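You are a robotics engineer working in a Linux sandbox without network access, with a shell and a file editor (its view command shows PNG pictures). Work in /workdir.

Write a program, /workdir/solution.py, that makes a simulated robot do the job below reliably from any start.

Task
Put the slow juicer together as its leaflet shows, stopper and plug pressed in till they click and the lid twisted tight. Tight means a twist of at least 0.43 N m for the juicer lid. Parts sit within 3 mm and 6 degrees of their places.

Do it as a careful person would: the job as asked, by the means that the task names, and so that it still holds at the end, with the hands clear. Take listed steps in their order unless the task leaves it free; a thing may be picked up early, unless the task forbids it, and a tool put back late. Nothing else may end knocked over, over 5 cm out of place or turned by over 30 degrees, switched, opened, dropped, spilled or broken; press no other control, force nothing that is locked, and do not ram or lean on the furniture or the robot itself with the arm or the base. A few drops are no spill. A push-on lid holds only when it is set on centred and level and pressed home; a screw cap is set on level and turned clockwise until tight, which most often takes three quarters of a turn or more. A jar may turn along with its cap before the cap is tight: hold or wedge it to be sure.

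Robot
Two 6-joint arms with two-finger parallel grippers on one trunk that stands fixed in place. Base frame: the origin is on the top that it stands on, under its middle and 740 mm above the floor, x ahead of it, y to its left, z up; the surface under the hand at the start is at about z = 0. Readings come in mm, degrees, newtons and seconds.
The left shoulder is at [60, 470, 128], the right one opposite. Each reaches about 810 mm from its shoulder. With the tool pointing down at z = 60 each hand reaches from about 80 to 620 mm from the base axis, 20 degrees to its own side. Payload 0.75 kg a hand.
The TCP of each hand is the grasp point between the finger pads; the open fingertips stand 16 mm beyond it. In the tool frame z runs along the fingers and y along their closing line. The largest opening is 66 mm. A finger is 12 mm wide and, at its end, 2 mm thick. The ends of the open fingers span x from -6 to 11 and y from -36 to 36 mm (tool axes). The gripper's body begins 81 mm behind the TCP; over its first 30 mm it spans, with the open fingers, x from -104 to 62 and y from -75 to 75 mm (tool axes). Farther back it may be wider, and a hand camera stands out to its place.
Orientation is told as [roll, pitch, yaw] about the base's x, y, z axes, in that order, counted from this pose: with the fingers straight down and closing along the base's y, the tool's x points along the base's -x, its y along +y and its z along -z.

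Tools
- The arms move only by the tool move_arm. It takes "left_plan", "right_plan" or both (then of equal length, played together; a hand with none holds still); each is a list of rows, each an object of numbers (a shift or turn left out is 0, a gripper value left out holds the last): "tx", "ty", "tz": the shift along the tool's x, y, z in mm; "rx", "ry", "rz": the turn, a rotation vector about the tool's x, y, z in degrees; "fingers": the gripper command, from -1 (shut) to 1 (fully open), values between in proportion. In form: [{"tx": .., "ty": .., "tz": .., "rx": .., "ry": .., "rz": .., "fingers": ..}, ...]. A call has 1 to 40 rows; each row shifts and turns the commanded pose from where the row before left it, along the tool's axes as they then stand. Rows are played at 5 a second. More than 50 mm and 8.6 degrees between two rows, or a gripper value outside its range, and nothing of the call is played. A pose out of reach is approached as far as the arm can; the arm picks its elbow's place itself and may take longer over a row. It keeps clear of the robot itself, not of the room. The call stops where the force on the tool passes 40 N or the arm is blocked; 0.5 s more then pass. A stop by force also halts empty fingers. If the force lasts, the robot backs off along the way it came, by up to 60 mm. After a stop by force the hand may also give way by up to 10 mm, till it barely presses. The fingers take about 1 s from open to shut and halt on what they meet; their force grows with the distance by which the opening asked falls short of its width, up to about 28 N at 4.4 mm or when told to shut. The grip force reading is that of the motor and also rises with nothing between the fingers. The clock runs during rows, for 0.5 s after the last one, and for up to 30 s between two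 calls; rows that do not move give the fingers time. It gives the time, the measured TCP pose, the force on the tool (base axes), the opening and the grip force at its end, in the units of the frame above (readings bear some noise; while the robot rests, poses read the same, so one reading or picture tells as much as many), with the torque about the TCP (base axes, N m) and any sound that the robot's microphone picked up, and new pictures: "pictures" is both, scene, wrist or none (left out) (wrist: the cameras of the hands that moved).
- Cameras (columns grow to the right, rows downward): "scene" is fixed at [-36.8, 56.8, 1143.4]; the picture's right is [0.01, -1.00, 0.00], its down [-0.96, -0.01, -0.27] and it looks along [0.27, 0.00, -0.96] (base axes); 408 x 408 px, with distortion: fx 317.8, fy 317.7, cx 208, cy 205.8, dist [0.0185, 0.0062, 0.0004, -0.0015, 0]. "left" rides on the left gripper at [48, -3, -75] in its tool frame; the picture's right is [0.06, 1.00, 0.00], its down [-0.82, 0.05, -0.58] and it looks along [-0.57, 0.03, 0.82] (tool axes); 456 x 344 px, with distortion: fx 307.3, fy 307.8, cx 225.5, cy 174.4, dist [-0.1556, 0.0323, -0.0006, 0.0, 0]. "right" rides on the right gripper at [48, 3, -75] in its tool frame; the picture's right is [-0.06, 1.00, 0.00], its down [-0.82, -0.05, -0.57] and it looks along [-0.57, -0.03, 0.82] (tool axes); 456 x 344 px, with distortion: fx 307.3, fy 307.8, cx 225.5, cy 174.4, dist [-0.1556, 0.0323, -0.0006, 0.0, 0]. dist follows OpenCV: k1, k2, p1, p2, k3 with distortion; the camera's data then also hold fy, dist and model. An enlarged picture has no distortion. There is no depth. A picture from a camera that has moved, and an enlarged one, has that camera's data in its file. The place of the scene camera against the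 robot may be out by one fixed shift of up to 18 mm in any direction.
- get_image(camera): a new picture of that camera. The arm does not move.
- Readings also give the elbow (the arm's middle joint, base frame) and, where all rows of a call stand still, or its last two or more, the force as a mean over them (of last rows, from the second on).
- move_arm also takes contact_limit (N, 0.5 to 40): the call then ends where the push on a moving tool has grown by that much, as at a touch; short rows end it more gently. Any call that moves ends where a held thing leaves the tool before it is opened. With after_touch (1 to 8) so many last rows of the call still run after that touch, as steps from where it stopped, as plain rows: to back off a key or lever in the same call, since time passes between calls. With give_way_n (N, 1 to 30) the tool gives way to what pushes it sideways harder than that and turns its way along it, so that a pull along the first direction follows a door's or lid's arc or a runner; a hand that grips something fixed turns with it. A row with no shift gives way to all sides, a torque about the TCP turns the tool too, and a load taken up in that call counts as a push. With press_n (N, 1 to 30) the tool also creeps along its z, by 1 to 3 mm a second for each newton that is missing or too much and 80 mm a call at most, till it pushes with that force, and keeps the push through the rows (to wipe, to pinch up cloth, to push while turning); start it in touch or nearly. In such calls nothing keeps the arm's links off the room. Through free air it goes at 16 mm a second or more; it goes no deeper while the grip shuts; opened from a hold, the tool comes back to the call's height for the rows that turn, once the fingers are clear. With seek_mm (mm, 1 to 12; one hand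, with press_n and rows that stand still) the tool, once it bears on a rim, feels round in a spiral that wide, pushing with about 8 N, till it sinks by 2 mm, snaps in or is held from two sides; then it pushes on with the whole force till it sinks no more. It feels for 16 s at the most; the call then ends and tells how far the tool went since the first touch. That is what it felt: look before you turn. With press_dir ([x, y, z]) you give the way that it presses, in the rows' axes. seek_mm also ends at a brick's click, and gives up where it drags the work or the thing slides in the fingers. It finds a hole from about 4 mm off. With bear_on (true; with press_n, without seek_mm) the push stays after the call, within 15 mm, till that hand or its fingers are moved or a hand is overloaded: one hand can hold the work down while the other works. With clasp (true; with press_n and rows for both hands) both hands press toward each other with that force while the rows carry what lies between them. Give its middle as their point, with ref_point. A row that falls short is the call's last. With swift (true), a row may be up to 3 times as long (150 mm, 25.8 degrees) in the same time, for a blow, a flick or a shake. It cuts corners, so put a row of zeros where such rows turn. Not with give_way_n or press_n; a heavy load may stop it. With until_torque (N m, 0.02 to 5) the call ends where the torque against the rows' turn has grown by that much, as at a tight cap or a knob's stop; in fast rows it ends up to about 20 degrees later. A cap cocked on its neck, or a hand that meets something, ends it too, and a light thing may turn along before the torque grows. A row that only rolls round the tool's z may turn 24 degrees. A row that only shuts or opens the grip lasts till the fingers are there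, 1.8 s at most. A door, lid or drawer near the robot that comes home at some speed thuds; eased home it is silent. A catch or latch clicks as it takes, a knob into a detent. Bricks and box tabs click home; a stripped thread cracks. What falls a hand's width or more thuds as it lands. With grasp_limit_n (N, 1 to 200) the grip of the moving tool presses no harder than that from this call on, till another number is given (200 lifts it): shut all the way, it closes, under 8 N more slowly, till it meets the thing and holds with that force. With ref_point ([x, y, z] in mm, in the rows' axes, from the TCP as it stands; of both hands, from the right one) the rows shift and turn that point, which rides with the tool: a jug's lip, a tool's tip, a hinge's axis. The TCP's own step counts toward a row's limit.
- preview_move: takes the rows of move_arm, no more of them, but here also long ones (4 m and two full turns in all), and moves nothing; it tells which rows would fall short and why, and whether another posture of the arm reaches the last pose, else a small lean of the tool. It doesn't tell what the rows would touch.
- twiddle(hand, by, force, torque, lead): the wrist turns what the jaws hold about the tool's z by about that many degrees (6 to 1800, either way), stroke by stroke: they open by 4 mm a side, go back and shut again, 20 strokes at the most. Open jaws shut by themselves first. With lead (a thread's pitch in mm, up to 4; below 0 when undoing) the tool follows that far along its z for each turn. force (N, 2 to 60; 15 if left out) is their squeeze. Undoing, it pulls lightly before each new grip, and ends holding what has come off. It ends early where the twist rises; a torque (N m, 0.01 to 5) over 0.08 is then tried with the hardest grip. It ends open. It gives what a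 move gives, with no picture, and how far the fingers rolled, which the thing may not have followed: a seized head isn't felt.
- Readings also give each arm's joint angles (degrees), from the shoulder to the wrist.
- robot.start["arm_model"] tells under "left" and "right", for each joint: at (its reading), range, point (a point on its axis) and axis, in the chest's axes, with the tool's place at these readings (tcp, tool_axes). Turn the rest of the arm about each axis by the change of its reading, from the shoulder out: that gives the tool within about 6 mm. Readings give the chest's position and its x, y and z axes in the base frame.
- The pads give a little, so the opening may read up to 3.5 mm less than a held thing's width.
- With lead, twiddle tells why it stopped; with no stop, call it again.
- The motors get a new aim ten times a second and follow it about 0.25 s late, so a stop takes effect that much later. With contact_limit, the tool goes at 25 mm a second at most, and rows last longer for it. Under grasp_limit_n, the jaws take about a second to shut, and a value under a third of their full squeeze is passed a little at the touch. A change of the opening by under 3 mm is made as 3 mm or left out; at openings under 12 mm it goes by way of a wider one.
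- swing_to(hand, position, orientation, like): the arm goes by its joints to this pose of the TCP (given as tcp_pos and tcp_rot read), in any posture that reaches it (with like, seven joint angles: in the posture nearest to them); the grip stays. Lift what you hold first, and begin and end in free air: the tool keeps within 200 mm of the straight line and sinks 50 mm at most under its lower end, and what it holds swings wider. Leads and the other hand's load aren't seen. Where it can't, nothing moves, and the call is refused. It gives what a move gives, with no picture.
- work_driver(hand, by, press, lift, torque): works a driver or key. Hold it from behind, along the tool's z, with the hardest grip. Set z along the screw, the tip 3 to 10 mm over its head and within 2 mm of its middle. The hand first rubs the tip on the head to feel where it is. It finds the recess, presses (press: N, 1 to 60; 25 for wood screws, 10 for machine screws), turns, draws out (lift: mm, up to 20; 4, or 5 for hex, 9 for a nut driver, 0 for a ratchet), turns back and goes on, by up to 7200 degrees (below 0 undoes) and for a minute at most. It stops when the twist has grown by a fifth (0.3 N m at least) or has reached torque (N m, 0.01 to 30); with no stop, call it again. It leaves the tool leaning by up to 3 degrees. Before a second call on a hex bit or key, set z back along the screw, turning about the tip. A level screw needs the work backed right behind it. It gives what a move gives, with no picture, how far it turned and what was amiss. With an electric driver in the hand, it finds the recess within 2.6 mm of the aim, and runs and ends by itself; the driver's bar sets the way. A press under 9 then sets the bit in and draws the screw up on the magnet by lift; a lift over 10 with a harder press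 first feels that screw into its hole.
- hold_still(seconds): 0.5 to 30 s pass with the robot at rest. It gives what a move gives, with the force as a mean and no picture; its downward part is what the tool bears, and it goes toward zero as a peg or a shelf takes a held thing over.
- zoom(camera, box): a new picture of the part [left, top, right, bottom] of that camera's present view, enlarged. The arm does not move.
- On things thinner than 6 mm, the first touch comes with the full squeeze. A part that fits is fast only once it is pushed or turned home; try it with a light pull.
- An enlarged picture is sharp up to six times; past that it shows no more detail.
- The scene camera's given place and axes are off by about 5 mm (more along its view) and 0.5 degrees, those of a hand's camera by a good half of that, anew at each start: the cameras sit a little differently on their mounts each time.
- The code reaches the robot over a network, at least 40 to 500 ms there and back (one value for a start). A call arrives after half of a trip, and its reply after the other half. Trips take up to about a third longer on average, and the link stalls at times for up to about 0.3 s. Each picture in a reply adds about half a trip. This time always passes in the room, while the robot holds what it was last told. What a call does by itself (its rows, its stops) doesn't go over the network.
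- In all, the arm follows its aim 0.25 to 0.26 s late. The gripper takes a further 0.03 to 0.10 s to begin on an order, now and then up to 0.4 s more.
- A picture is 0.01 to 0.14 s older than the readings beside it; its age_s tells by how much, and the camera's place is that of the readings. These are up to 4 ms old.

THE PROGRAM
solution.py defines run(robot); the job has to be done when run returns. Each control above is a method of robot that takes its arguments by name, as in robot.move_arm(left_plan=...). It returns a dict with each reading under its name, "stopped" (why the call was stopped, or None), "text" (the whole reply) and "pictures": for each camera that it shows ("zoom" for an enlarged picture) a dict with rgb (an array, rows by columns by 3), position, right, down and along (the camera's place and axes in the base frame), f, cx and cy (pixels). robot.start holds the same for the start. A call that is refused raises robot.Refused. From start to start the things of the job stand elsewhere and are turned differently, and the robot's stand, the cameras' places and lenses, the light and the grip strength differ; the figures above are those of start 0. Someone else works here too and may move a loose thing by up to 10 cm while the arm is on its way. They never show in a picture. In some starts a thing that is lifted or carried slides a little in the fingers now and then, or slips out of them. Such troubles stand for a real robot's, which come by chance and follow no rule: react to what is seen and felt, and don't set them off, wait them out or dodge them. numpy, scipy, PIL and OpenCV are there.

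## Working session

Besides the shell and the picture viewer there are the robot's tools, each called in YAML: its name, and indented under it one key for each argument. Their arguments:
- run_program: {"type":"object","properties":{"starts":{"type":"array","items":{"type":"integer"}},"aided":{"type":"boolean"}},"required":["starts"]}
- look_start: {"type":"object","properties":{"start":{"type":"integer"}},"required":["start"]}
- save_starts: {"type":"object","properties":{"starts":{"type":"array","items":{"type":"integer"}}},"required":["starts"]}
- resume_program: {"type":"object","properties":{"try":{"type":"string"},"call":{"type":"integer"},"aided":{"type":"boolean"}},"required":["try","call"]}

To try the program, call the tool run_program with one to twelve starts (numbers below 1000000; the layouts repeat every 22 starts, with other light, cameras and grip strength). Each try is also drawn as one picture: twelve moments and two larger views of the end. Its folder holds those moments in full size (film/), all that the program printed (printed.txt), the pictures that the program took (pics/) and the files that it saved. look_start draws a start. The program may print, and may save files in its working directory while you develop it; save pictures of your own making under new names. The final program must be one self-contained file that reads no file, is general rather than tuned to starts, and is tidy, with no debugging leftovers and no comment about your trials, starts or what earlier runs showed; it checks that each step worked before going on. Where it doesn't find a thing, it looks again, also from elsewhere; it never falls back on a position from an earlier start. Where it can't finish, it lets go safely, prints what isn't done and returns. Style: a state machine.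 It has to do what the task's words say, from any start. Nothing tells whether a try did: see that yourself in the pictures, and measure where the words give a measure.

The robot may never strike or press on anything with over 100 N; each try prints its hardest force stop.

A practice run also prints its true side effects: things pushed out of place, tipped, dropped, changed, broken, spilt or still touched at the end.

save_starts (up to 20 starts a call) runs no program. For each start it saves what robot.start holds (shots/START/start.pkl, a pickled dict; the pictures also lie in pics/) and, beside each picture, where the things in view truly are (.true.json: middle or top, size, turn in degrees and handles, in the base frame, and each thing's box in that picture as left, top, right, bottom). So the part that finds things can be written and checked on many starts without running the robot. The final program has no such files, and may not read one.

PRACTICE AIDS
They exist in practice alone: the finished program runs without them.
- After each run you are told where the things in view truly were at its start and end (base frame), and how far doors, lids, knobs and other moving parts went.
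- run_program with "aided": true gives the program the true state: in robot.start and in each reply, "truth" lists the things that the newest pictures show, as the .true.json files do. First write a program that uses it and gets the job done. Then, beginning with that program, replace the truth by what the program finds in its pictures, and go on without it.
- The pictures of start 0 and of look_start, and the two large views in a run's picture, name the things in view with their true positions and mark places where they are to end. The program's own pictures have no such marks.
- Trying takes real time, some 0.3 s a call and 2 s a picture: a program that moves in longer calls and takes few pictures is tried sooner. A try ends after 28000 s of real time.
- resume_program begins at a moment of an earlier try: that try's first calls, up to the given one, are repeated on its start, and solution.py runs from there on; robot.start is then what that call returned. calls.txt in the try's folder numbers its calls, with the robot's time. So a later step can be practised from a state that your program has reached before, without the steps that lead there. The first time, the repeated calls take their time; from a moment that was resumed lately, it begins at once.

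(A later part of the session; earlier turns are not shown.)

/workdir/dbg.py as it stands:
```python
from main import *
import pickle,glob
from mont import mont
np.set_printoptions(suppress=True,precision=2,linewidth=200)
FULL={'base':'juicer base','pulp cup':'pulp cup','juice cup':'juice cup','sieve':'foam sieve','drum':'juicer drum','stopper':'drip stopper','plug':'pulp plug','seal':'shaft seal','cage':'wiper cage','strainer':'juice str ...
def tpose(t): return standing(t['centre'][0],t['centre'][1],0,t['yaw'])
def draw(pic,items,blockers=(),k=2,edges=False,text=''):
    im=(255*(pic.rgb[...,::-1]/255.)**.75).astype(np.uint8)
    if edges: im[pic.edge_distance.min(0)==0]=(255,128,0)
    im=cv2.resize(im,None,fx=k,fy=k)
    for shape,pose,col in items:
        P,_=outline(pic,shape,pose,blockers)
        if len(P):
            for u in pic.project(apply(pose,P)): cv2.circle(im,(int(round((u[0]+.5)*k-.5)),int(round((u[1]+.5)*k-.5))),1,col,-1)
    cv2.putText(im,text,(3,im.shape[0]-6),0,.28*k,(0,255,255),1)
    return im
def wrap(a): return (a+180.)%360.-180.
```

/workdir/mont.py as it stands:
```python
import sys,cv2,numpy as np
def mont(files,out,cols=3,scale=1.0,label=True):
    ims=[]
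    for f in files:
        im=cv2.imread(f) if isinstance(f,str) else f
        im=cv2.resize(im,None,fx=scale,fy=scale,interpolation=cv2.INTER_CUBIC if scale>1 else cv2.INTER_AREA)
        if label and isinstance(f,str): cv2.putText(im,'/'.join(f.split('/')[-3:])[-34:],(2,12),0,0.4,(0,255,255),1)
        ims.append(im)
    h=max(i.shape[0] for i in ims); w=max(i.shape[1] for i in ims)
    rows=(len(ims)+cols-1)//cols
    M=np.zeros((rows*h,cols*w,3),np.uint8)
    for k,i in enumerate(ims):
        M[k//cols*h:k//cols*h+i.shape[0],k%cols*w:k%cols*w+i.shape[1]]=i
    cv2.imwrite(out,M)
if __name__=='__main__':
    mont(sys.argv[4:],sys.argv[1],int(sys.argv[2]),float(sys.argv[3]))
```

```bash
cd /workdir && cat src/b_shapes.py src/c_vision.py; cat t_base.py t_det.py; ls runs/031_start3
```

```text
# ---------------------------------------------------------------- shapes

def circle(radius, z, x=0.0, angles=None):
    """Points and tangents of a level circle."""
    if angles is None:
        angles = np.linspace(0, 360, int(np.clip(radius * 3.2, 40, 110)), endpoint=False)
    c, s = np.cos(np.radians(angles)), np.sin(np.radians(angles))
    return np.c_[x + radius * c, radius * s, z + 0 * c], np.c_[-s, c, 0 * c]


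def line(first, last):
    """Points and tangents of a straight edge."""
    first, last = np.array(first, float), np.array(last, float)
    count = max(3, int(norm(last - first) / 3))
    points = first + np.linspace(0.1, 0.9, count)[:, None] * (last - first)
    return points, np.tile(unit(last - first), (count, 1))


class Shape:
    """A turned part: its sections in (radius, height) and the edges that show in a picture."""

    GRID = 0.25

    def __init__(self, sections, rims, curves=(), clear=False):
        corners = np.concatenate(sections)
        self.radius, self.height = corners.max(axis=0)
        self.bound = math.hypot(self.radius, self.height / 2)
        self.sections, self.clear = sections, clear
        self.keyed = bool(curves)
        body = np.zeros((int(self.height / self.GRID) + 5, int(self.radius / self.GRID) + 5), np.uint8)
        for section in sections:
            cv2.fillPoly(body, [np.round(np.array(section) / self.GRID + [0, 2]).astype(np.int32)], 1)
        self.body = cv2.erode(body, np.ones((3, 3))) > 0
        self.distance = cv2.distanceTransform(1 - np.pad(body, (0, 160)), cv2.DIST_L2, 5) * self.GRID
        edges = [circle(*rim) for rim in rims] + list(curves)
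        self.points, self.tangents = (np.concatenate(column) for column in zip(*edges))
        self.skin = self.spread_over_faces(sections)
        self.sides = [(a, b) for section in sections for a, b in zip(section, section[1:]) if b[1] - a[1] > 8]

    def edges(self, eye):
        """Points and tangents of the rims, and of the outline that the sides have for an eye in the part's frame."""
        edges, towards = [(self.points, self.tangents)], math.atan2(eye[1], eye[0])
        for (r0, z0), (r1, z1) in self.sides:
            cosine = (r0 + (r1 - r0) * (eye[2] - z0) / (z1 - z0)) / (math.hypot(*eye[:2]) + 1e-6)
            for angle in towards + np.arccos([cosine] * 2) * (1, -1) if abs(cosine) < 0.9 else ():
                c, s = math.cos(angle), math.sin(angle)
                edges.append(line((r0 * c, r0 * s, z0), (r1 * c, r1 * s, z1)))
        return (np.concatenate(column) for column in zip(*edges))

    def rests(self):
        """The poses in which the part can stay on a table: upright first, then on its side or upside down."""
        rows, columns = np.nonzero(self.body)
        middle = np.array([0, np.average(rows - 2, weights=columns) * self.GRID])
        corners = np.concatenate(self.sections).astype(np.float32)
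        hull = cv2.convexHull(np.r_[corners, corners * np.float32((-1, 1))])[:, 0].astype(float)
        poses = [np.eye(4)]
        for first, last in zip(hull, np.roll(hull, -1, 0)):
            along = unit(last - first)
            outward = np.array([along[1], -along[0]])
            if (not self.keyed and outward[0] >= 0 and outward[1] > -0.99 and norm(last - first) > 6
                    and (middle - first) @ along > -2 and (last - middle) @ along > -2):
                poses.append(shift(0, 0, outward @ first) @ spin(1, 90 + bearing(outward)))
        return poses

    @staticmethod
    def spread_over_faces(sections, count=160):
        """Points spread evenly over the surface, where its colour is read."""
        spots = np.concatenate([np.linspace(a, b, 2 + int(2 * math.dist(a, b)))[1:-1]
                                for section in sections
                                for a, b in zip(section, section[1:] + section[:1])])
        area = np.cumsum(spots[:, 0])
        radius, z = spots[np.searchsorted(area, (np.arange(count) + 0.5) / count * area[-1])].T
        angle = 2.39996 * np.arange(count)
        return np.c_[radius * np.cos(angle), radius * np.sin(angle), z]

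    def look_up(self, table, points):
        rows, columns = table.shape
        row = np.clip(points[..., 2] / self.GRID + 2.5, 0, rows - 1).astype(int)
        radius = np.hypot(points[..., 0], points[..., 1])
        return table[row, np.minimum(radius / self.GRID + 0.5, columns - 1).astype(int)]

    def blocks(self, points):
        """Which of these points, in the part's frame, stop a line of sight."""
        return self.look_up(self.body, points) & (not self.clear)

    def gap(self, points, hollow=False):
        """How far these points are from the part's envelope or, where they may enter it, from its walls."""
        gap = cylinder_gap(points, self.radius, 0, self.height)
        return np.maximum(gap, self.look_up(self.distance, points)) if hollow else gap


def cylinder_gap(points, radius, bottom, top):
    side = np.hypot(points[..., 0], points[..., 1]) - radius
    end = np.maximum(points[..., 2] - top, bottom - points[..., 2])
    return np.hypot(np.maximum(side, 0), np.maximum(end, 0)) + np.minimum(np.maximum(side, end), 0)


def box_gap(points, low, high):
    out = np.maximum(np.array(low, float) - points, points - np.array(high, float))
    return norm(np.maximum(out, 0)) + np.minimum(out.max(axis=-1), 0)


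class Base(Shape):
    """The motor base. Its x axis points to the pulp side."""

    TRAY, DECK, ARCS, SHAFT, RING_X = 12.0, 105.0, 113.7, 138.0, 132.0
    OVAL = np.array([86.5, 66.7])

    def __init__(self):
        arc = np.r_[np.arange(21, 165, 3.0), np.arange(198, 340, 3.0)]
        curves = [circle(r, z, 0, arc) for r in (58.7, 64) for z in (self.DECK - 0.3, self.ARCS)]
        for x in (-self.RING_X, self.RING_X):
            curves += [circle(r, z, x, np.arange(0, 360, 5.0)) for r, z in ((39.1, 16.2), (36.5, 16.2), (36.5, 12.4))]
        points, tangents = circle(1, self.TRAY, 0, np.arange(0, 360, 4.0))
        curves.append((points * [*self.OVAL, 1], unit(tangents * [*self.OVAL, 1])))
        super().__init__([[(58.7, 104), (64, 104), (64, self.ARCS), (58.7, self.ARCS)]], (), curves)
        self.skin = np.concatenate([circle(r, self.DECK + 0.5, 0, np.arange(0, 360, 30.0))[0] for r in (25, 45)])
        self.radius, self.height, self.bound, self.sides = 180.0, self.SHAFT, 195.0, []

    def blocks(self, points):
        z = points[..., 2]
        motor = (norm(points[..., :2] / (self.OVAL - 0.3)) < 1) & (z < self.DECK - 0.8) & (z > self.TRAY)
        radius = np.hypot(np.abs(points[..., 0]) - self.RING_X, points[..., 1])
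        rings = (np.abs(radius - 37.8) < 1.1) & (z < 16) & (z > self.TRAY)
        shaft = (norm(points[..., :2]) < 6) & (z < self.SHAFT) & (z > self.TRAY)
        return motor | rings | shaft | (self.look_up(self.body, points) & (np.abs(points[..., 1]) > 15))

    def gap(self, points, hollow=False):
        core = points.copy()
        core[..., 0] -= np.clip(core[..., 0], -20, 20)
        return np.minimum.reduce([cylinder_gap(core, 67, 0, self.DECK - 3),
                                  np.maximum(cylinder_gap(points, 64, 0, self.ARCS), 58 - norm(points[..., :2])),
                                  cylinder_gap(points, 7, 0, self.SHAFT),
                                  box_gap(points, (-180, -72, 0), (180, 72, 14))])


class Drum(Shape):
    """The clear drum with its two black spouts. Its x axis points to the pulp side."""

    JUICE_X, PULP_X, SOCKET, FLOOR = -78.0, 80.0, 22.5, 5.0

    def __init__(self, rims):
        curves = [circle(r, self.SOCKET, x) for x, radii in ((self.JUICE_X, (7.6, 11.3)), (self.PULP_X, (11.3, 15.0)))
                  for r in radii]
        self.spouts = (((-118, -11.5, 0), (-58, 11.5, 14)), ((58, -17.2, 0), (118, 17.2, 14)))
        for side, half in ((-1, 11.5), (1, 17.2)):
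            for z in (1.5, 12.5):
                curves += [line((side * 92, y, z), (side * 116, y, z)) for y in (-half, half)]
                curves.append(line((side * 118, 2 - half, z), (side * 118, half - 2, z)))
        super().__init__([[(7.5, 0), (58, 0), (58, 50), (54.2, 50), (54.2, 5), (7.5, 5)]], rims, curves, clear=True)
        self.bound = 122.0
        if not rims:
            self.skin = np.array([(side * x, y, 14.2) for side in (-1, 1) for x in range(66, 116, 6) for y in (-7, 0, 7)])

    def blocks(self, points):
        return np.minimum(*(box_gap(points, *spout) for spout in self.spouts)) < -0.6

    def gap(self, points, hollow=False):
        wall = super().gap(points)
        if hollow:
            wall = np.maximum(wall, 54.2 - norm(points[..., :2]))
        return np.minimum.reduce([wall] + [box_gap(points, *spout) for spout in self.spouts])


def bung(head, stem):
    return Shape([[(0, 0), (stem, 0), (stem, 9), (head, 9), (head, 20), (head - 2, 22), (0, 22)]],
                 [(head - 2, 22), (head, 20), (head, 9), (stem, 0)])


CUP = Shape([[(0, 0), (33, 0), (36, 70), (32.9, 70), (30.3, 3), (0, 3)]],
            [(36, 70), (32.9, 70), (33, 0), (30.3, 3)])
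SHAPES = {
    "base": Base(),
    "pulp cup": CUP,
    "juice cup": CUP,
    "sieve": Shape([[(0, 0), (24.8, 0), (31.4, 14), (37, 14), (37, 24), (30.25, 24), (27.25, 21),
                     (27.25, 13.5), (23, 4), (0, 4)]],
                   [(37, 24), (37, 14), (27.25, 21), (27.25, 13.5), (23, 4), (24.8, 0)]),
    "drum": Drum([(58, 50), (54.2, 50), (58, 0), (54.2, 5), (7.5, 5)]),
    "spouts": Drum([]),
    "stopper": bung(10, 6.8),
    "plug": bung(14, 10.8),
    "seal": Shape([[(6.5, 0), (12, 0), (12, 7.5), (10.5, 9), (6.5, 9)]],
                  [(6.5, 9), (12, 7.5), (12, 0), (6.5, 0)]),
    "cage": Shape([[(43, 0), (52.5, 0), (52.5, 8), (43, 8)], [(43, 45.5), (47.5, 45.5), (47.5, 55), (43, 55)]],
                  [(47.5, 55), (43, 55), (47.5, 45.5), (43, 45.5), (52.5, 8), (43, 8), (52.5, 0), (43, 0)]),
    "strainer": Shape([[(12.6, 0), (28.8, 0), (28.8, 5), (27.6, 5), (38.5, 55), (41.5, 55), (41.5, 65), (37, 65),
                        (37, 55), (26, 5), (12.6, 5)]],
                      [(41.5, 65), (37, 65), (41.5, 55), (37, 55), (28.8, 0), (12.6, 5)]),
    "auger": Shape([[(0, 0), (19, 0), (24, 46), (6.75, 56), (6.75, 68), (0, 69)]],
                   [(6.75, 68), (6.75, 56), (24, 46), (19, 0)]),
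    "lid": Shape([[(58.7, 0), (63.5, 0), (63.5, 10), (62.5, 10), (62.5, 36), (21.7, 36), (21.7, 91.5), (18, 91.5),
                   (18, 31.5), (54, 31.5), (54, 10), (58.7, 10)]],
                 [(62.6, 36), (62.6, 10), (63.4, 0), (21.7, 91.2), (18, 91.2), (21.7, 36), (18, 36)], clear=True),
    "hopper": Shape([[(22.5, 0), (26, 0), (26, 12), (48, 24), (48, 35), (43.5, 35), (43.5, 25), (17.7, 15),
                      (17.7, 12), (22.5, 12)]],
                    [(48, 35), (43.5, 35), (48, 24), (43.5, 25), (17.7, 15)]),
    "pusher": Shape([[(0, 0), (16.8, 0), (16.8, 46), (22, 46), (22, 50), (12, 50), (12.3, 77), (10, 80), (0, 80)]],
                    [(10, 80), (12.3, 77), (22, 50), (12, 50), (16.8, 0)]),
}
# Logarithms of red over green, of blue over green, and of the lightness over the table's.
COLOURS = {
    "base": (0.04, -0.04, 0.70), "pulp cup": (0.04, -0.02, -0.44), "juice cup": (-0.44, -0.89, -0.49),
    "sieve": (0.03, -0.04, 0.39), "drum": (0.08, -0.09, 0.02), "stopper": (1.15, -0.12, -0.37),
    "plug": (0.21, -1.18, 0.09), "seal": (0.62, -0.78, -0.26), "cage": (-0.76, -0.09, -0.20),
    "strainer": (0.08, -0.07, -1.02), "auger": (0.48, -0.42, -0.47), "lid": (0.01, -0.06, 0.11),
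    "hopper": (0.06, -0.07, 0.56), "pusher": (0.24, -0.11, -0.76), "leaflet": (0.08, -0.08, 0.35),
    "spouts": (0.01, 0.05, -0.75),
}


class Fingers:
    """Both fingers in the tool frame, a little enlarged, as they hide things from the hand's camera."""

    height, bound = 0.0, 95.0

    def __init__(self, opening):
        self.half = opening / 2

    def blocks(self, points):
        depth = 16 - points[..., 2]
        out = np.abs(points[..., 1]) - self.half
        thick = np.interp(depth, (0, 16, 31, 43, 56), (1.5, 8, 17, 22, 26))
        wide = np.interp(depth, (0, 45, 58), (6, 20, 28))
        return ((depth > -2) & (depth < 75) & (out > 0.1 * depth - 2.5) & (out < thick + 3)
                & (np.abs(points[..., 0] - 2.5) < wide + 2))


# ---------------------------------------------------------------- pictures

def camera_pose(shot):
    pose = shift(*shot["position"])
    left, _, right = np.linalg.svd(np.array([shot["right"], shot["down"], shot["along"]], float).T)
    pose[:3, :3] = left @ right
    return pose


class Picture:
    """A camera picture with the camera's pose, its edges by direction and its colours."""

    BINS = 12

    def __init__(self, shot, pose=None, blockers=()):
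        self.rgb = shot["rgb"]
        self.pose = camera_pose(shot) if pose is None else pose
        self.focal = np.array([shot["f"], shot.get("fy") or shot["f"]], float)
        self.centre = np.array([shot["cx"], shot["cy"]], float)
        self.lens = shot.get("dist")
        self.size = np.array(self.rgb.shape[1::-1])
        self.blockers = list(blockers)
        self.hidden = np.zeros(self.rgb.shape[:2], np.uint8)
        self.plain = cv2.GaussianBlur(self.rgb.astype(np.float32) / 255, (0, 0), 0.9)
        self.linear = cv2.GaussianBlur((self.rgb.astype(np.float32) / 255) ** 2, (0, 0), 0.8)
        self.edge_distance = self.find_edges()

    def find_edges(self):
        """For each direction, how far every pixel is from an edge that runs this way."""
        soft = cv2.GaussianBlur(np.sqrt(self.plain + 0.03), (0, 0), 0.7)
        dx, dy = cv2.Sobel(soft, -1, 1, 0), cv2.Sobel(soft, -1, 0, 1)
        xx, xy, yy = (dx * dx).sum(2), (dx * dy).sum(2), (dy * dy).sum(2)
        angle = 0.5 * np.arctan2(2 * xy, xx - yy)
        size = 1000 * np.sqrt((xx + yy + np.hypot(xx - yy, 2 * xy)) / 2)
        floor = float(np.clip(1.8 * np.median(size), 35, 70))
        edges = cv2.Canny((size * np.cos(angle)).astype(np.int16), (size * np.sin(angle)).astype(np.int16),
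                          floor, 1.7 * floor, L2gradient=True) > 0
        maps = []
        for k in range(self.BINS):
            along = np.abs((angle / np.pi * self.BINS - k + self.BINS / 2) % self.BINS - self.BINS / 2) < 1.1
            maps.append(cv2.distanceTransform((~(edges & along)).astype(np.uint8), cv2.DIST_L2, 3))
        return np.minimum(np.array(maps), 60).astype(np.float16)

    def project(self, points):
        local = (np.asarray(points, float) - self.pose[:3, 3]) @ self.pose[:3, :3]
        flat = np.clip(local[..., :2] / np.maximum(local[..., 2:], 1e-3), -1.6, 1.6)
        if self.lens is not None:
            k1, k2, p1, p2, k3 = self.lens
            x, y, rr = flat[..., 0], flat[..., 1], (flat ** 2).sum(-1)
            gain = 1 + rr * (k1 + rr * (k2 + rr * k3))
            flat = np.stack([x * gain + 2 * p1 * x * y + p2 * (rr + 2 * x * x),
                             y * gain + 2 * p2 * x * y + p1 * (rr + 2 * y * y)], -1)
        return flat * self.focal + self.centre

    def normals(self, points, tangents):
        along = unit(self.project(points + 0.1 * tangents) - self.project(points))
        return np.c_[along[:, 1], -along[:, 0]]

    def scale(self, point):
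        """Pixels per mm at this point."""
        return self.focal[0] / max(norm(point - self.pose[:3, 3]), 1.0)

    def hide(self, corners):
        """Leaves out what lies behind the body with these corners."""
        cv2.fillConvexPoly(self.hidden, cv2.convexHull(self.project(corners).astype(np.int32)), 1)

    def holds(self, points, margin=4):
        pixels = self.project(points)
        return ((pixels > margin) & (pixels < self.size - 1 - margin)).all(-1) & (self.hidden[self.index(pixels)] == 0)

    def sees(self, points, blockers):
        """Which points lie in the picture with nothing known between them and the camera."""
        seen = self.holds(points)
        rays = self.pose[:3, 3] - points
        length, rays = norm(rays), unit(rays)
        for shape, pose in [*blockers, *self.blockers]:
            middle = apply(pose, (0, 0, shape.height / 2)) - points
            nearest = (middle * rays).sum(1)
            near = seen & (norm(middle - nearest[:, None] * rays) < shape.bound) & (nearest > -shape.bound)
            if near.any():
                steps = np.maximum(nearest[near] - shape.bound, 0.8)[:, None] + np.arange(0, 2 * shape.bound, 1.5)
                back = np.linalg.inv(pose)
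                path = apply(back, points[near])[:, None] + steps[..., None] * (rays[near] @ back[:3, :3].T)[:, None]
                seen[near] = ~(shape.blocks(path) & (steps < length[near, None] - 15)).any(1)
        return seen

    def index(self, pixels):
        column, row = np.moveaxis(np.clip(pixels + 0.5, 0, self.size - 1).astype(np.int32), -1, 0)
        return row, column

    def nearness(self, pixels, normals, tolerance):
        """From 1 on an edge of the right direction down to 0 far from any."""
        bins = np.round(np.arctan2(normals[:, 1], normals[:, 0]) / np.pi * self.BINS).astype(int) % self.BINS
        distance = self.edge_distance[(bins, *self.index(pixels))].astype(np.float32)
        return 1 / (1 + (distance / tolerance) ** 2)

    def edge_offsets(self, pixels, normals, reach):
        """The way along each normal to the best edge within reach, and whether there is one."""
        steps = np.arange(-reach - 1, reach + 1.01, 0.5)
        spots = (pixels[:, None] + steps[:, None] * normals[:, None]).astype(np.float32)
        profile = cv2.remap(self.linear, spots, None, cv2.INTER_LINEAR, borderMode=cv2.BORDER_REPLICATE)
        slope, steps = norm(profile[:, 2:] - profile[:, :-2]), steps[1:-1]
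        contrast = slope / (profile[:, 1:-1].mean(2) + 0.01) ** 0.75
        peaks = np.zeros_like(slope)
        peaks[:, 1:-1] = contrast[:, 1:-1] * ((slope[:, 1:-1] >= slope[:, 2:]) & (slope[:, 1:-1] > slope[:, :-2]))
        best = np.clip(np.argmax(np.sqrt(peaks) * np.exp(-(steps / reach) ** 2), 1), 1, len(steps) - 2)
        each = np.arange(len(pixels))
        before, top, after = (slope[each, best + k] for k in (-1, 0, 1))
        fine = np.clip(0.25 * (before - after) / (before - 2 * top + after - 1e-9), -0.25, 0.25)
        return steps[best] + fine, peaks[each, best] > 0.035


@dataclass
class Fit:
    pose: np.ndarray
    support: float = 0.0
    seen: float = 0.0
    merit: float = -1.0
    information: np.ndarray = None


def moved(pose, frame, step):
    return frame @ screw(step) @ inverse(frame) @ pose


def pixel_rates(picture, points, frame):
    """Pixels of the points, and how they change with each shift and turn in this frame."""
    pixels = picture.project(points)
    moves = [np.broadcast_to(frame[:3, k], points.shape) for k in range(3)]
    moves += [np.radians(np.cross(frame[:3, k], points - frame[:3, 3])) for k in range(3)]
    return pixels, np.array([(picture.project(points + 0.01 * move) - pixels) / 0.01 for move in moves])


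def outline(picture, shape, pose, blockers):
    """The shape's edge points and tangents that show in the picture, in the shape's frame."""
    points, tangents = shape.edges(apply(np.linalg.inv(pose), picture.pose[:3, 3]))
    seen = picture.sees(apply(pose, points), [(shape, pose), *blockers])
    return points[seen], tangents[seen]


def refine(pictures, shape, guess, frame, spread, step, blockers):
    """Least squares on the nearest edges, starting from a step away from the guess."""
    loose = 1 / np.maximum(spread, 1e-3) ** 2
    step = step.copy()
    for reach in (3.5, 2.5, 2, 1.5, 1.5):
        pose = moved(guess, frame, step)
        if reach > 2:
            outlines = [outline(picture, shape, pose, blockers) for picture in pictures]
        information, pull, hits = np.zeros((6, 6)), np.zeros(6), []
        for picture, (points, tangents) in zip(pictures, outlines):
            if len(points) < 8:
                continue
            points = apply(pose, points)
            normals = picture.normals(points, tangents @ pose[:3, :3].T)
            pixels, rates = pixel_rates(picture, points, frame @ shift(*step[:3]))
            offsets, found = picture.edge_offsets(pixels, normals, reach)
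            rates = (rates * normals).sum(2)
            noise = math.hypot(0.3, 0.12 * picture.scale(points.mean(0)))
            weight = found / (1 + (offsets / max(noise, reach / 3.5)) ** 2) / noise ** 2 / 4
            information += (rates * weight) @ rates.T
            pull += (rates * weight) @ offsets
            hits.append(picture.nearness(pixels, normals, 1.0 + noise))
        if not hits:
            return Fit(guess)
        step += np.linalg.solve(information + np.diag(loose), pull - loose * step)
    hits = np.concatenate(hits)
    merit = hits.mean() * len(hits) / (len(hits) + 15) - 0.004 * (loose * step ** 2).sum()
    return Fit(moved(guess, frame, step), float(np.mean(hits > 0.5)), len(hits) / len(shape.points), merit, information)


def fit(pictures, shape, guess, spread, frame=None, blockers=(), tries=3):
    """The pose near the guess that best explains the pictures' edges.

    spread is the guess's uncertainty: three shifts and three turns in frame (the guess's own if left out).
    """
    frame = guess if frame is None else frame
    spread = np.array(spread, float)
    random = np.random.default_rng(0)
    views = []
    for picture in pictures:
        points, tangents = outline(picture, shape, guess, blockers)
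        if len(points) >= 8:
            every = 1 + len(points) // 130
            points = apply(guess, points[::every])
            views.append((picture, picture.normals(points, tangents[::every] @ guess[:3, :3].T),
                          *pixel_rates(picture, points, frame)))
    if not views:
        return Fit(guess)
    across = np.concatenate([(rates * normals).sum(2) for _, normals, _, rates in views], 1)
    metric = across @ across.T / across.shape[1]

    def scores(steps, tolerance):
        near = [picture.nearness(pixels + np.tensordot(steps, rates, 1), normals, tolerance)
                for picture, normals, pixels, rates in views]
        return np.concatenate(near, 1).mean(1) - 0.004 * ((steps / np.maximum(spread, 1e-3)) ** 2).sum(1)

    def apart(steps, step):
        return np.sqrt((((steps - step) @ metric) * (steps - step)).sum(-1))

    width = math.sqrt(np.diag(metric) @ spread ** 2)
    steps = random.normal(size=(6000, 6)) * spread * 1.2
    steps[0] = 0
    tolerance = max(1.5, width / 7)
    while True:
        ranked, leaders = steps[np.argsort(-scores(steps, tolerance))[:600]], []
        while len(ranked) and len(leaders) < (12 if tolerance > 1.5 else tries):
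            leaders.append(ranked[0])
            ranked = ranked[apart(ranked, ranked[0]) > 1.2 * tolerance]
        if tolerance <= 1.5:
            break
        scatter = np.linalg.inv(metric / (0.8 * tolerance) ** 2 + np.diag(2 / np.maximum(spread, 1e-4) ** 2))
        jitter = random.normal(size=(200, 6)) @ np.linalg.cholesky(scatter).T
        steps = (np.array(leaders)[:, None] + jitter).reshape(-1, 6)
        tolerance = max(1.5, tolerance * 0.6)
    return max((refine(pictures, shape, guess, frame, spread, step, blockers) for step in leaders),
               key=lambda found: found.merit)


from dbg import *
import glob,sys,time
def load(f):
    d=pickle.load(open(f,'rb')); P=d['cam']
    pic=Picture(dict(rgb=d['rgb'],f=d['focal'][0],fy=d['focal'][1],cx=d['centre'][0],cy=d['centre'][1],dist=d['lens']),P)
    if 'hidden' in d: pic.hidden=d['hidden']
    return d,pic
if __name__=='__main__':
  rng=np.random.default_rng(0); seen=set()
  for f in sorted(glob.glob('runs/02[4-8]*/f*.pkl')):
    d,pic=load(f); key=(f.split('/')[1],len(d['seated']))
    if key in seen or pic.size[0]<600: continue
    seen.add(key); out=[]
    for mag in(0,4,20,70):
        B=d['poses']['base']; a=rng.uniform(0,6.3); G=shift(mag*np.cos(a),mag*np.sin(a))@B@spin(2,rng.normal()*min(mag,10)/2); ch=G@inverse(B)
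        bl=[(SHAPES[n],ch@p if n in d['seated'] else p) for n,p in d['poses'].items() if n!='base']
        s=fit([pic],SHAPES['base'],G,(.5,.5,0,0,0,.3),blockers=bl); m=fit([pic],SHAPES['base'],G,(40,40,0,0,0,6),blockers=bl)
        e=unscrew(inverse(B)@m.pose); out.append('%d: s%.2f m%.2f seen%.2f e(%.1f %.1f %.1f)'%(mag,s.support,m.support,m.seen,e[0],e[1],e[5]))
    print(key,' | '.join(out),flush=True)
from dbg import *
import time,sys
for s in map(int,sys.argv[1:]):
    d=pickle.load(open(f'runs/004_start{s}/survey.pkl','rb')); t0=time.time()
    st=pickle.load(open(f'/workdir/shots/{s}/start.pkl','rb'))
    class R: start=st
    job=Job(R); room=job.room
    pic=Picture(pickle.load(open(f'tmp/mos{s}.pkl','rb'))); F=Finder(pic,room)
    ok=job.find_base(F); B=room.poses['base']; T=tpose(d['truth'][FULL['base']]); C=T@inverse(B); L=room.leaflet
    out='%d off %s dz %.0f yaw %.1f leaflet %s | '%(s,(B-T)[:2,3].round(),job.scene_error[2,3],wrap(bearing(B[:,0])-bearing(T[:,0])),(C@L)[:2,3].round()-d['truth']['juicer leaflet']['centre'][:2] if 'juicer leaflet' in d['truth'] else L[:2,3]); t1=time.time()
    spots=table_points(*TABLE,4); F.find(job.missing,spots,False); t2=time.time(); out+=str(job.missing); F.find(job.missing,spots,True)
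    for p in PARTS:
        t=d['truth'].get(FULL[p.name]); P=room.poses.get(p.name)
        if P is None: out+=' %s MISSING'%p.name; continue
        if t is None: out+=' %s ?%s'%(p.name,P[:2,3].round()); continue
        out+=' %s %.0f/%.0f'%(p.name[:5],norm((C@P)[:2,3]-t['centre'][:2]),100*F.confirm(p.name,P)[0])+('TILT' if tilt(P)>1 else '')
        if p.name=='drum': out+=' y%.0f (%.0f)'%(wrap(bearing(P[:,0])-t['yaw']),100*(lambda b:b.merit*(.4+F.colour('drum',b.pose)))(fit([pic],SHAPES['drum'],P@spin(2,180),(3,3,0,0,0,5),blockers=room.blockers('drum'))))
    print(out,'%.0f+%.0f+%.0fs'%(t1-t0,t2-t1,time.time()-t2),flush=True)
calls.txt
d001_find.jpg
d002_find.jpg
d003_pulpcup_look.jpg
d004_find.jpg
d005_find.jpg
d006_find.jpg
d007_pulpcup_look.jpg
d008_pulpcup_look.jpg
d009_pulpcup_hold.jpg
d010_pulpcup_hold.jpg
d011_pulpcup_look.jpg
d012_juicecup_look.jpg
d013_juicecup_look.jpg
d014_juicecup_hold.jpg
d015_juicecup_hold.jpg
d016_juicecup_look.jpg
d017_sieve_look.jpg
d018_sieve_look.jpg
d019_sieve_hold.jpg
d020_sieve_hold.jpg
d021_sieve_look.jpg
d022_sieve_look.jpg
d023_sieve_look.jpg
d024_sieve_hold.jpg
d025_sieve_hold.jpg
d026_sieve_look.jpg
d027_sieve_look.jpg
d028_sieve_look.jpg
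d029_sieve_hold.jpg
d030_sieve_hold.jpg
d031_sieve_look.jpg
d032_sieve_look.jpg
d033_sieve_look.jpg
d034_sieve_hold.jpg
d035_sieve_hold.jpg
d036_sieve_look.jpg
d037_sieve_look.jpg
d038_sieve_look.jpg
d039_sieve_hold.jpg
d040_sieve_hold.jpg
d041_sieve_look.jpg
d042_sieve_look.jpg
d043_sieve_look.jpg
d044_sieve_hold.jpg
d045_sieve_hold.jpg
d046_sieve_look.jpg
d047_sieve_look.jpg
d048_sieve_look.jpg
d049_sieve_hold.jpg
d050_sieve_hold.jpg
d051_sieve_look.jpg
d052_sieve_look.jpg
d053_sieve_look.jpg
d054_sieve_hold.jpg
d055_sieve_hold.jpg
d056_sieve_look.jpg
d057_sieve_look.jpg
d058_sieve_look.jpg
d059_sieve_hold.jpg
d060_sieve_hold.jpg
d061_sieve_look.jpg
d062_sieve_look.jpg
d063_sieve_look.jpg
d064_sieve_hold.jpg
d065_sieve_hold.jpg
d066_sieve_look.jpg
d067_sieve_look.jpg
d068_sieve_look.jpg
d069_sieve_hold.jpg
d070_sieve_hold.jpg
d071_sieve_look.jpg
d072_sieve_look.jpg
d073_sieve_look.jpg
d074_sieve_hold.jpg
d075_sieve_hold.jpg
d076_sieve_look.jpg
f004.pkl
f005.pkl
f006.pkl
film
film.png
log.txt
p003.pkl
p007.pkl
p008.pkl
p009.pkl
p010.pkl
p011.pkl
p012.pkl
p013.pkl
p014.pkl
p015.pkl
p016.pkl
p017.pkl
p018.pkl
p019.pkl
p020.pkl
p021.pkl
p022.pkl
p023.pkl
p024.pkl
p025.pkl
p026.pkl
p027.pkl
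p028.pkl
p029.pkl
p030.pkl
p031.pkl
p032.pkl
p033.pkl
p034.pkl
p035.pkl
p036.pkl
p037.pkl
p038.pkl
p039.pkl
p040.pkl
p041.pkl
p042.pkl
p043.pkl
p044.pkl
p045.pkl
p046.pkl
p047.pkl
p048.pkl
p049.pkl
p050.pkl
p051.pkl
p052.pkl
p053.pkl
p054.pkl
p055.pkl
p056.pkl
p057.pkl
p058.pkl
p059.pkl
p060.pkl
p061.pkl
p062.pkl
p063.pkl
p064.pkl
p065.pkl
p066.pkl
p067.pkl
p068.pkl
p069.pkl
p070.pkl
p071.pkl
p072.pkl
p073.pkl
p074.pkl
p075.pkl
p076.pkl
pics
printed.txt
solution.py
```

View /workdir/runs/031_start3/d004_find.jpg

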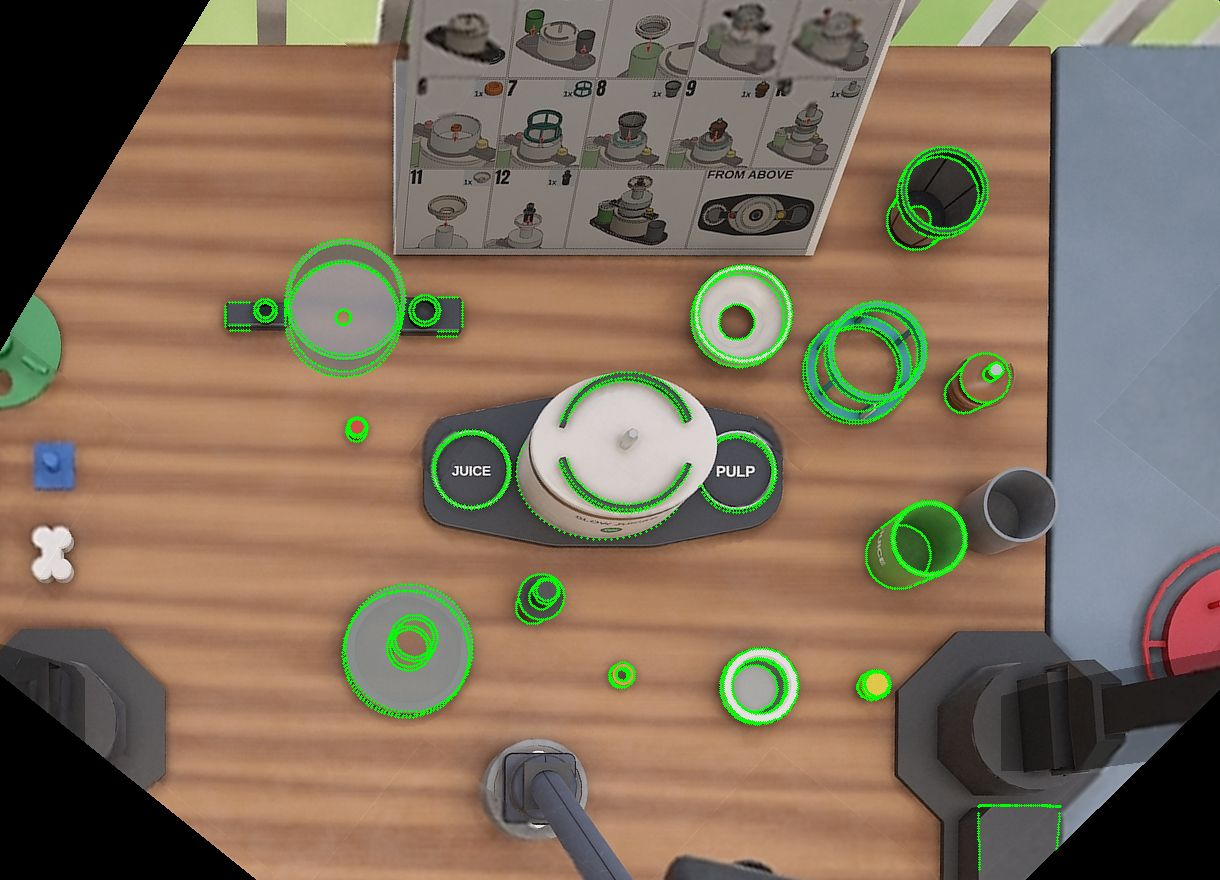

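```bash
cd /workdir && head -30 runs/031_start3/log.txt | cut -c1-220; cat exp10.py; cat dbg.py
```

```text
 > survey call 0 t 0 real 0
  find False missing []
 > calibrate call 11 t 11 real 34
 > survey call 11 t 11 real 34
  find True missing []
== pulp cup right lean 0 cost 0.0   call 18 t 11 real 53
    [19] MOVED pulp cup [206.0 -481.0 35.0] [273.0 -459.0 35.0] 0
  look pulp cup FAILED sup 0.16 seen 0.59 col 0.12 [7.4 -5.0 -0.6] at [218.5 -485.6] z-0.6 tilt 0.5 T[273.0 -459.0] z0 tilt 0 yaw 89
 TROUBLE approach the pulp cup is not where it was
 > recover call 20 t 50 real 58
 > survey call 20 t 50 real 58
  find True missing [] 
    pulp cup 0.74 at [-44.2 -477.1] z33.0 tilt 88 T[273.0 -459.0] z0 tilt 0 yaw 89
 TROUBLE choose no arm can take the pulp cup
 > recover call 29 t 59 real 77
 > survey call 29 t 59 real 77
  find True missing [] 
    pulp cup 0.72 at [-44.2 -477.1] z33.0 tilt 88 T[273.0 -459.0] z0 tilt 0 yaw 89
 TROUBLE choose no arm can take the pulp cup
 > recover call 38 t 82 real 100
 > survey call 38 t 82 real 100
  find True missing [] 
    pulp cup 0.62 at [278.0 -458.5] z-0.0 tilt 0 T[273.0 -459.0] z0 tilt 0 yaw 89
== pulp cup right lean 0 cost 0.0   call 47 t 103 real 119
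  look pulp cup  sup 0.89 seen 0.45 col 0.39 [-5.5 0.6 -0.8] at [272.6 -458.1] z-0.8 tilt 0.3 T[273.0 -459.0] z0 tilt 0 yaw 89
  look pulp cup  sup 0.92 seen 0.43 col 0.32 [0.4 -0.1 -0.0] at [272.9 -458.1] z-0.8 tilt 0.2 T[273.0 -459.0] z0 tilt 0 yaw 89
   [58] come_down [-0.4 0.3 -0.3] P -11/3.3 -4/-0.8 -8/14.9 -9/9.7 -9/5.7 -10/-0.3
    [59] MOVED pulp cup [273.0 -459.0 35.0] [271.0 -460.0 35.0] 0
  hold sup 0.95 seen 0.27 k 1.00 n 1 [0.2 -0.9 0.2 1.4 0.2 -1.7] open 4.0 tilt 1.6 at [268.6 -459.3] z25.2 T[269.0 -460.0] z25 tilt 2 yaw 91
  hold sup 0.92 seen 0.27 k 1.00 n 1 [0.0 -0.0 0.0 0.3 0.1 0.2] open 4.0 tilt 0.9 at [316.1 -201.8] z35.3 T[316.0 -202.0] z35 tilt 1 yaw 134
from dev import *
import dataclasses
def run(robot):
    import dev; dev.T0=time.time()
    spy=Spy(robot); job=spy.job=Dev(spy); job.C=np.eye(4); job.until='juice cup'; install(job,spy); job.run()
    sv=PARTS[2]; room=job.room
    for k,(drop,pre) in enumerate([(1,0),(1,5),(5,5),(-1,0)]*3):
        part=dataclasses.replace(sv,drop=drop)
        t=spy.truth['juice cup']; room.poses['juice cup'][:2,3]=apply(inverse(job.C),t['centre'])[:2]
        m=job.move=plan_move(room,job.arms[:1],part,room.poses['sieve'],shift(0,0,drop)@room.seat(part),True,40)
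        if m is None: m=job.move=plan_move(room,job.arms,part,room.poses['sieve'],shift(0,0,drop)@room.seat(part),True,40)
        try:
            job.judge=lambda:None
            job.approach(); job.grasp(); t=spy.truth['juice cup']; room.poses['juice cup'][:2,3]=apply(inverse(job.C),t['centre'])[:2]; m.target[:2,3]=room.seat(part)[:2,3]
            job.carry(); job.lower(); a=(tr(spy,'sieve'),tr(spy,'juice cup'))
            if pre: m.arm.play([{'fingers':-1},{},{},{},{}],grasp_limit_n=pre); a+=('PRE',tr(spy,'sieve'),m.arm.opening)
            job.release(); say('####',drop,pre,'yaxis',r1(m.arm.tool()[:2,1]*np.sign(m.grasp[1,3])),*a,'->',tr(spy,'sieve'),tr(spy,'juice cup'))
            del room.poses['sieve']; job.search()
        except Trouble as e:
            say('TROUBLE',e); m.arm.synchronise(); m.arm.grip(30); m.holding=False; m.arm.rise(40); room.poses.pop('sieve',0); job.search()
from main import *
import pickle,glob
from mont import mont
np.set_printoptions(suppress=True,precision=2,linewidth=200)
FULL={'base':'juicer base','pulp cup':'pulp cup','juice cup':'juice cup','sieve':'foam sieve','drum':'juicer drum','stopper':'drip stopper','plug':'pulp plug','seal':'shaft seal','cage':'wiper cage','strainer':'juice strainer','auger':'juicer auger','lid':'juicer lid','hopper':'feed hopper','pusher':'food pusher'}
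def tpose(t): return standing(t['centre'][0],t['centre'][1],0,t['yaw'])
def draw(pic,items,blockers=(),k=2,edges=False,text=''):
    im=(255*(pic.rgb[...,::-1]/255.)**.75).astype(np.uint8)
    if edges: im[pic.edge_distance.min(0)==0]=(255,128,0)
    im=cv2.resize(im,None,fx=k,fy=k)
    for shape,pose,col in items:
        P,_=outline(pic,shape,pose,blockers)
        if len(P):
            for u in pic.project(apply(pose,P)): cv2.circle(im,(int(round((u[0]+.5)*k-.5)),int(round((u[1]+.5)*k-.5))),1,col,-1)
    cv2.putText(im,text,(3,im.shape[0]-6),0,.28*k,(0,255,255),1)
    return im
def wrap(a): return (a+180.)%360.-180.
```

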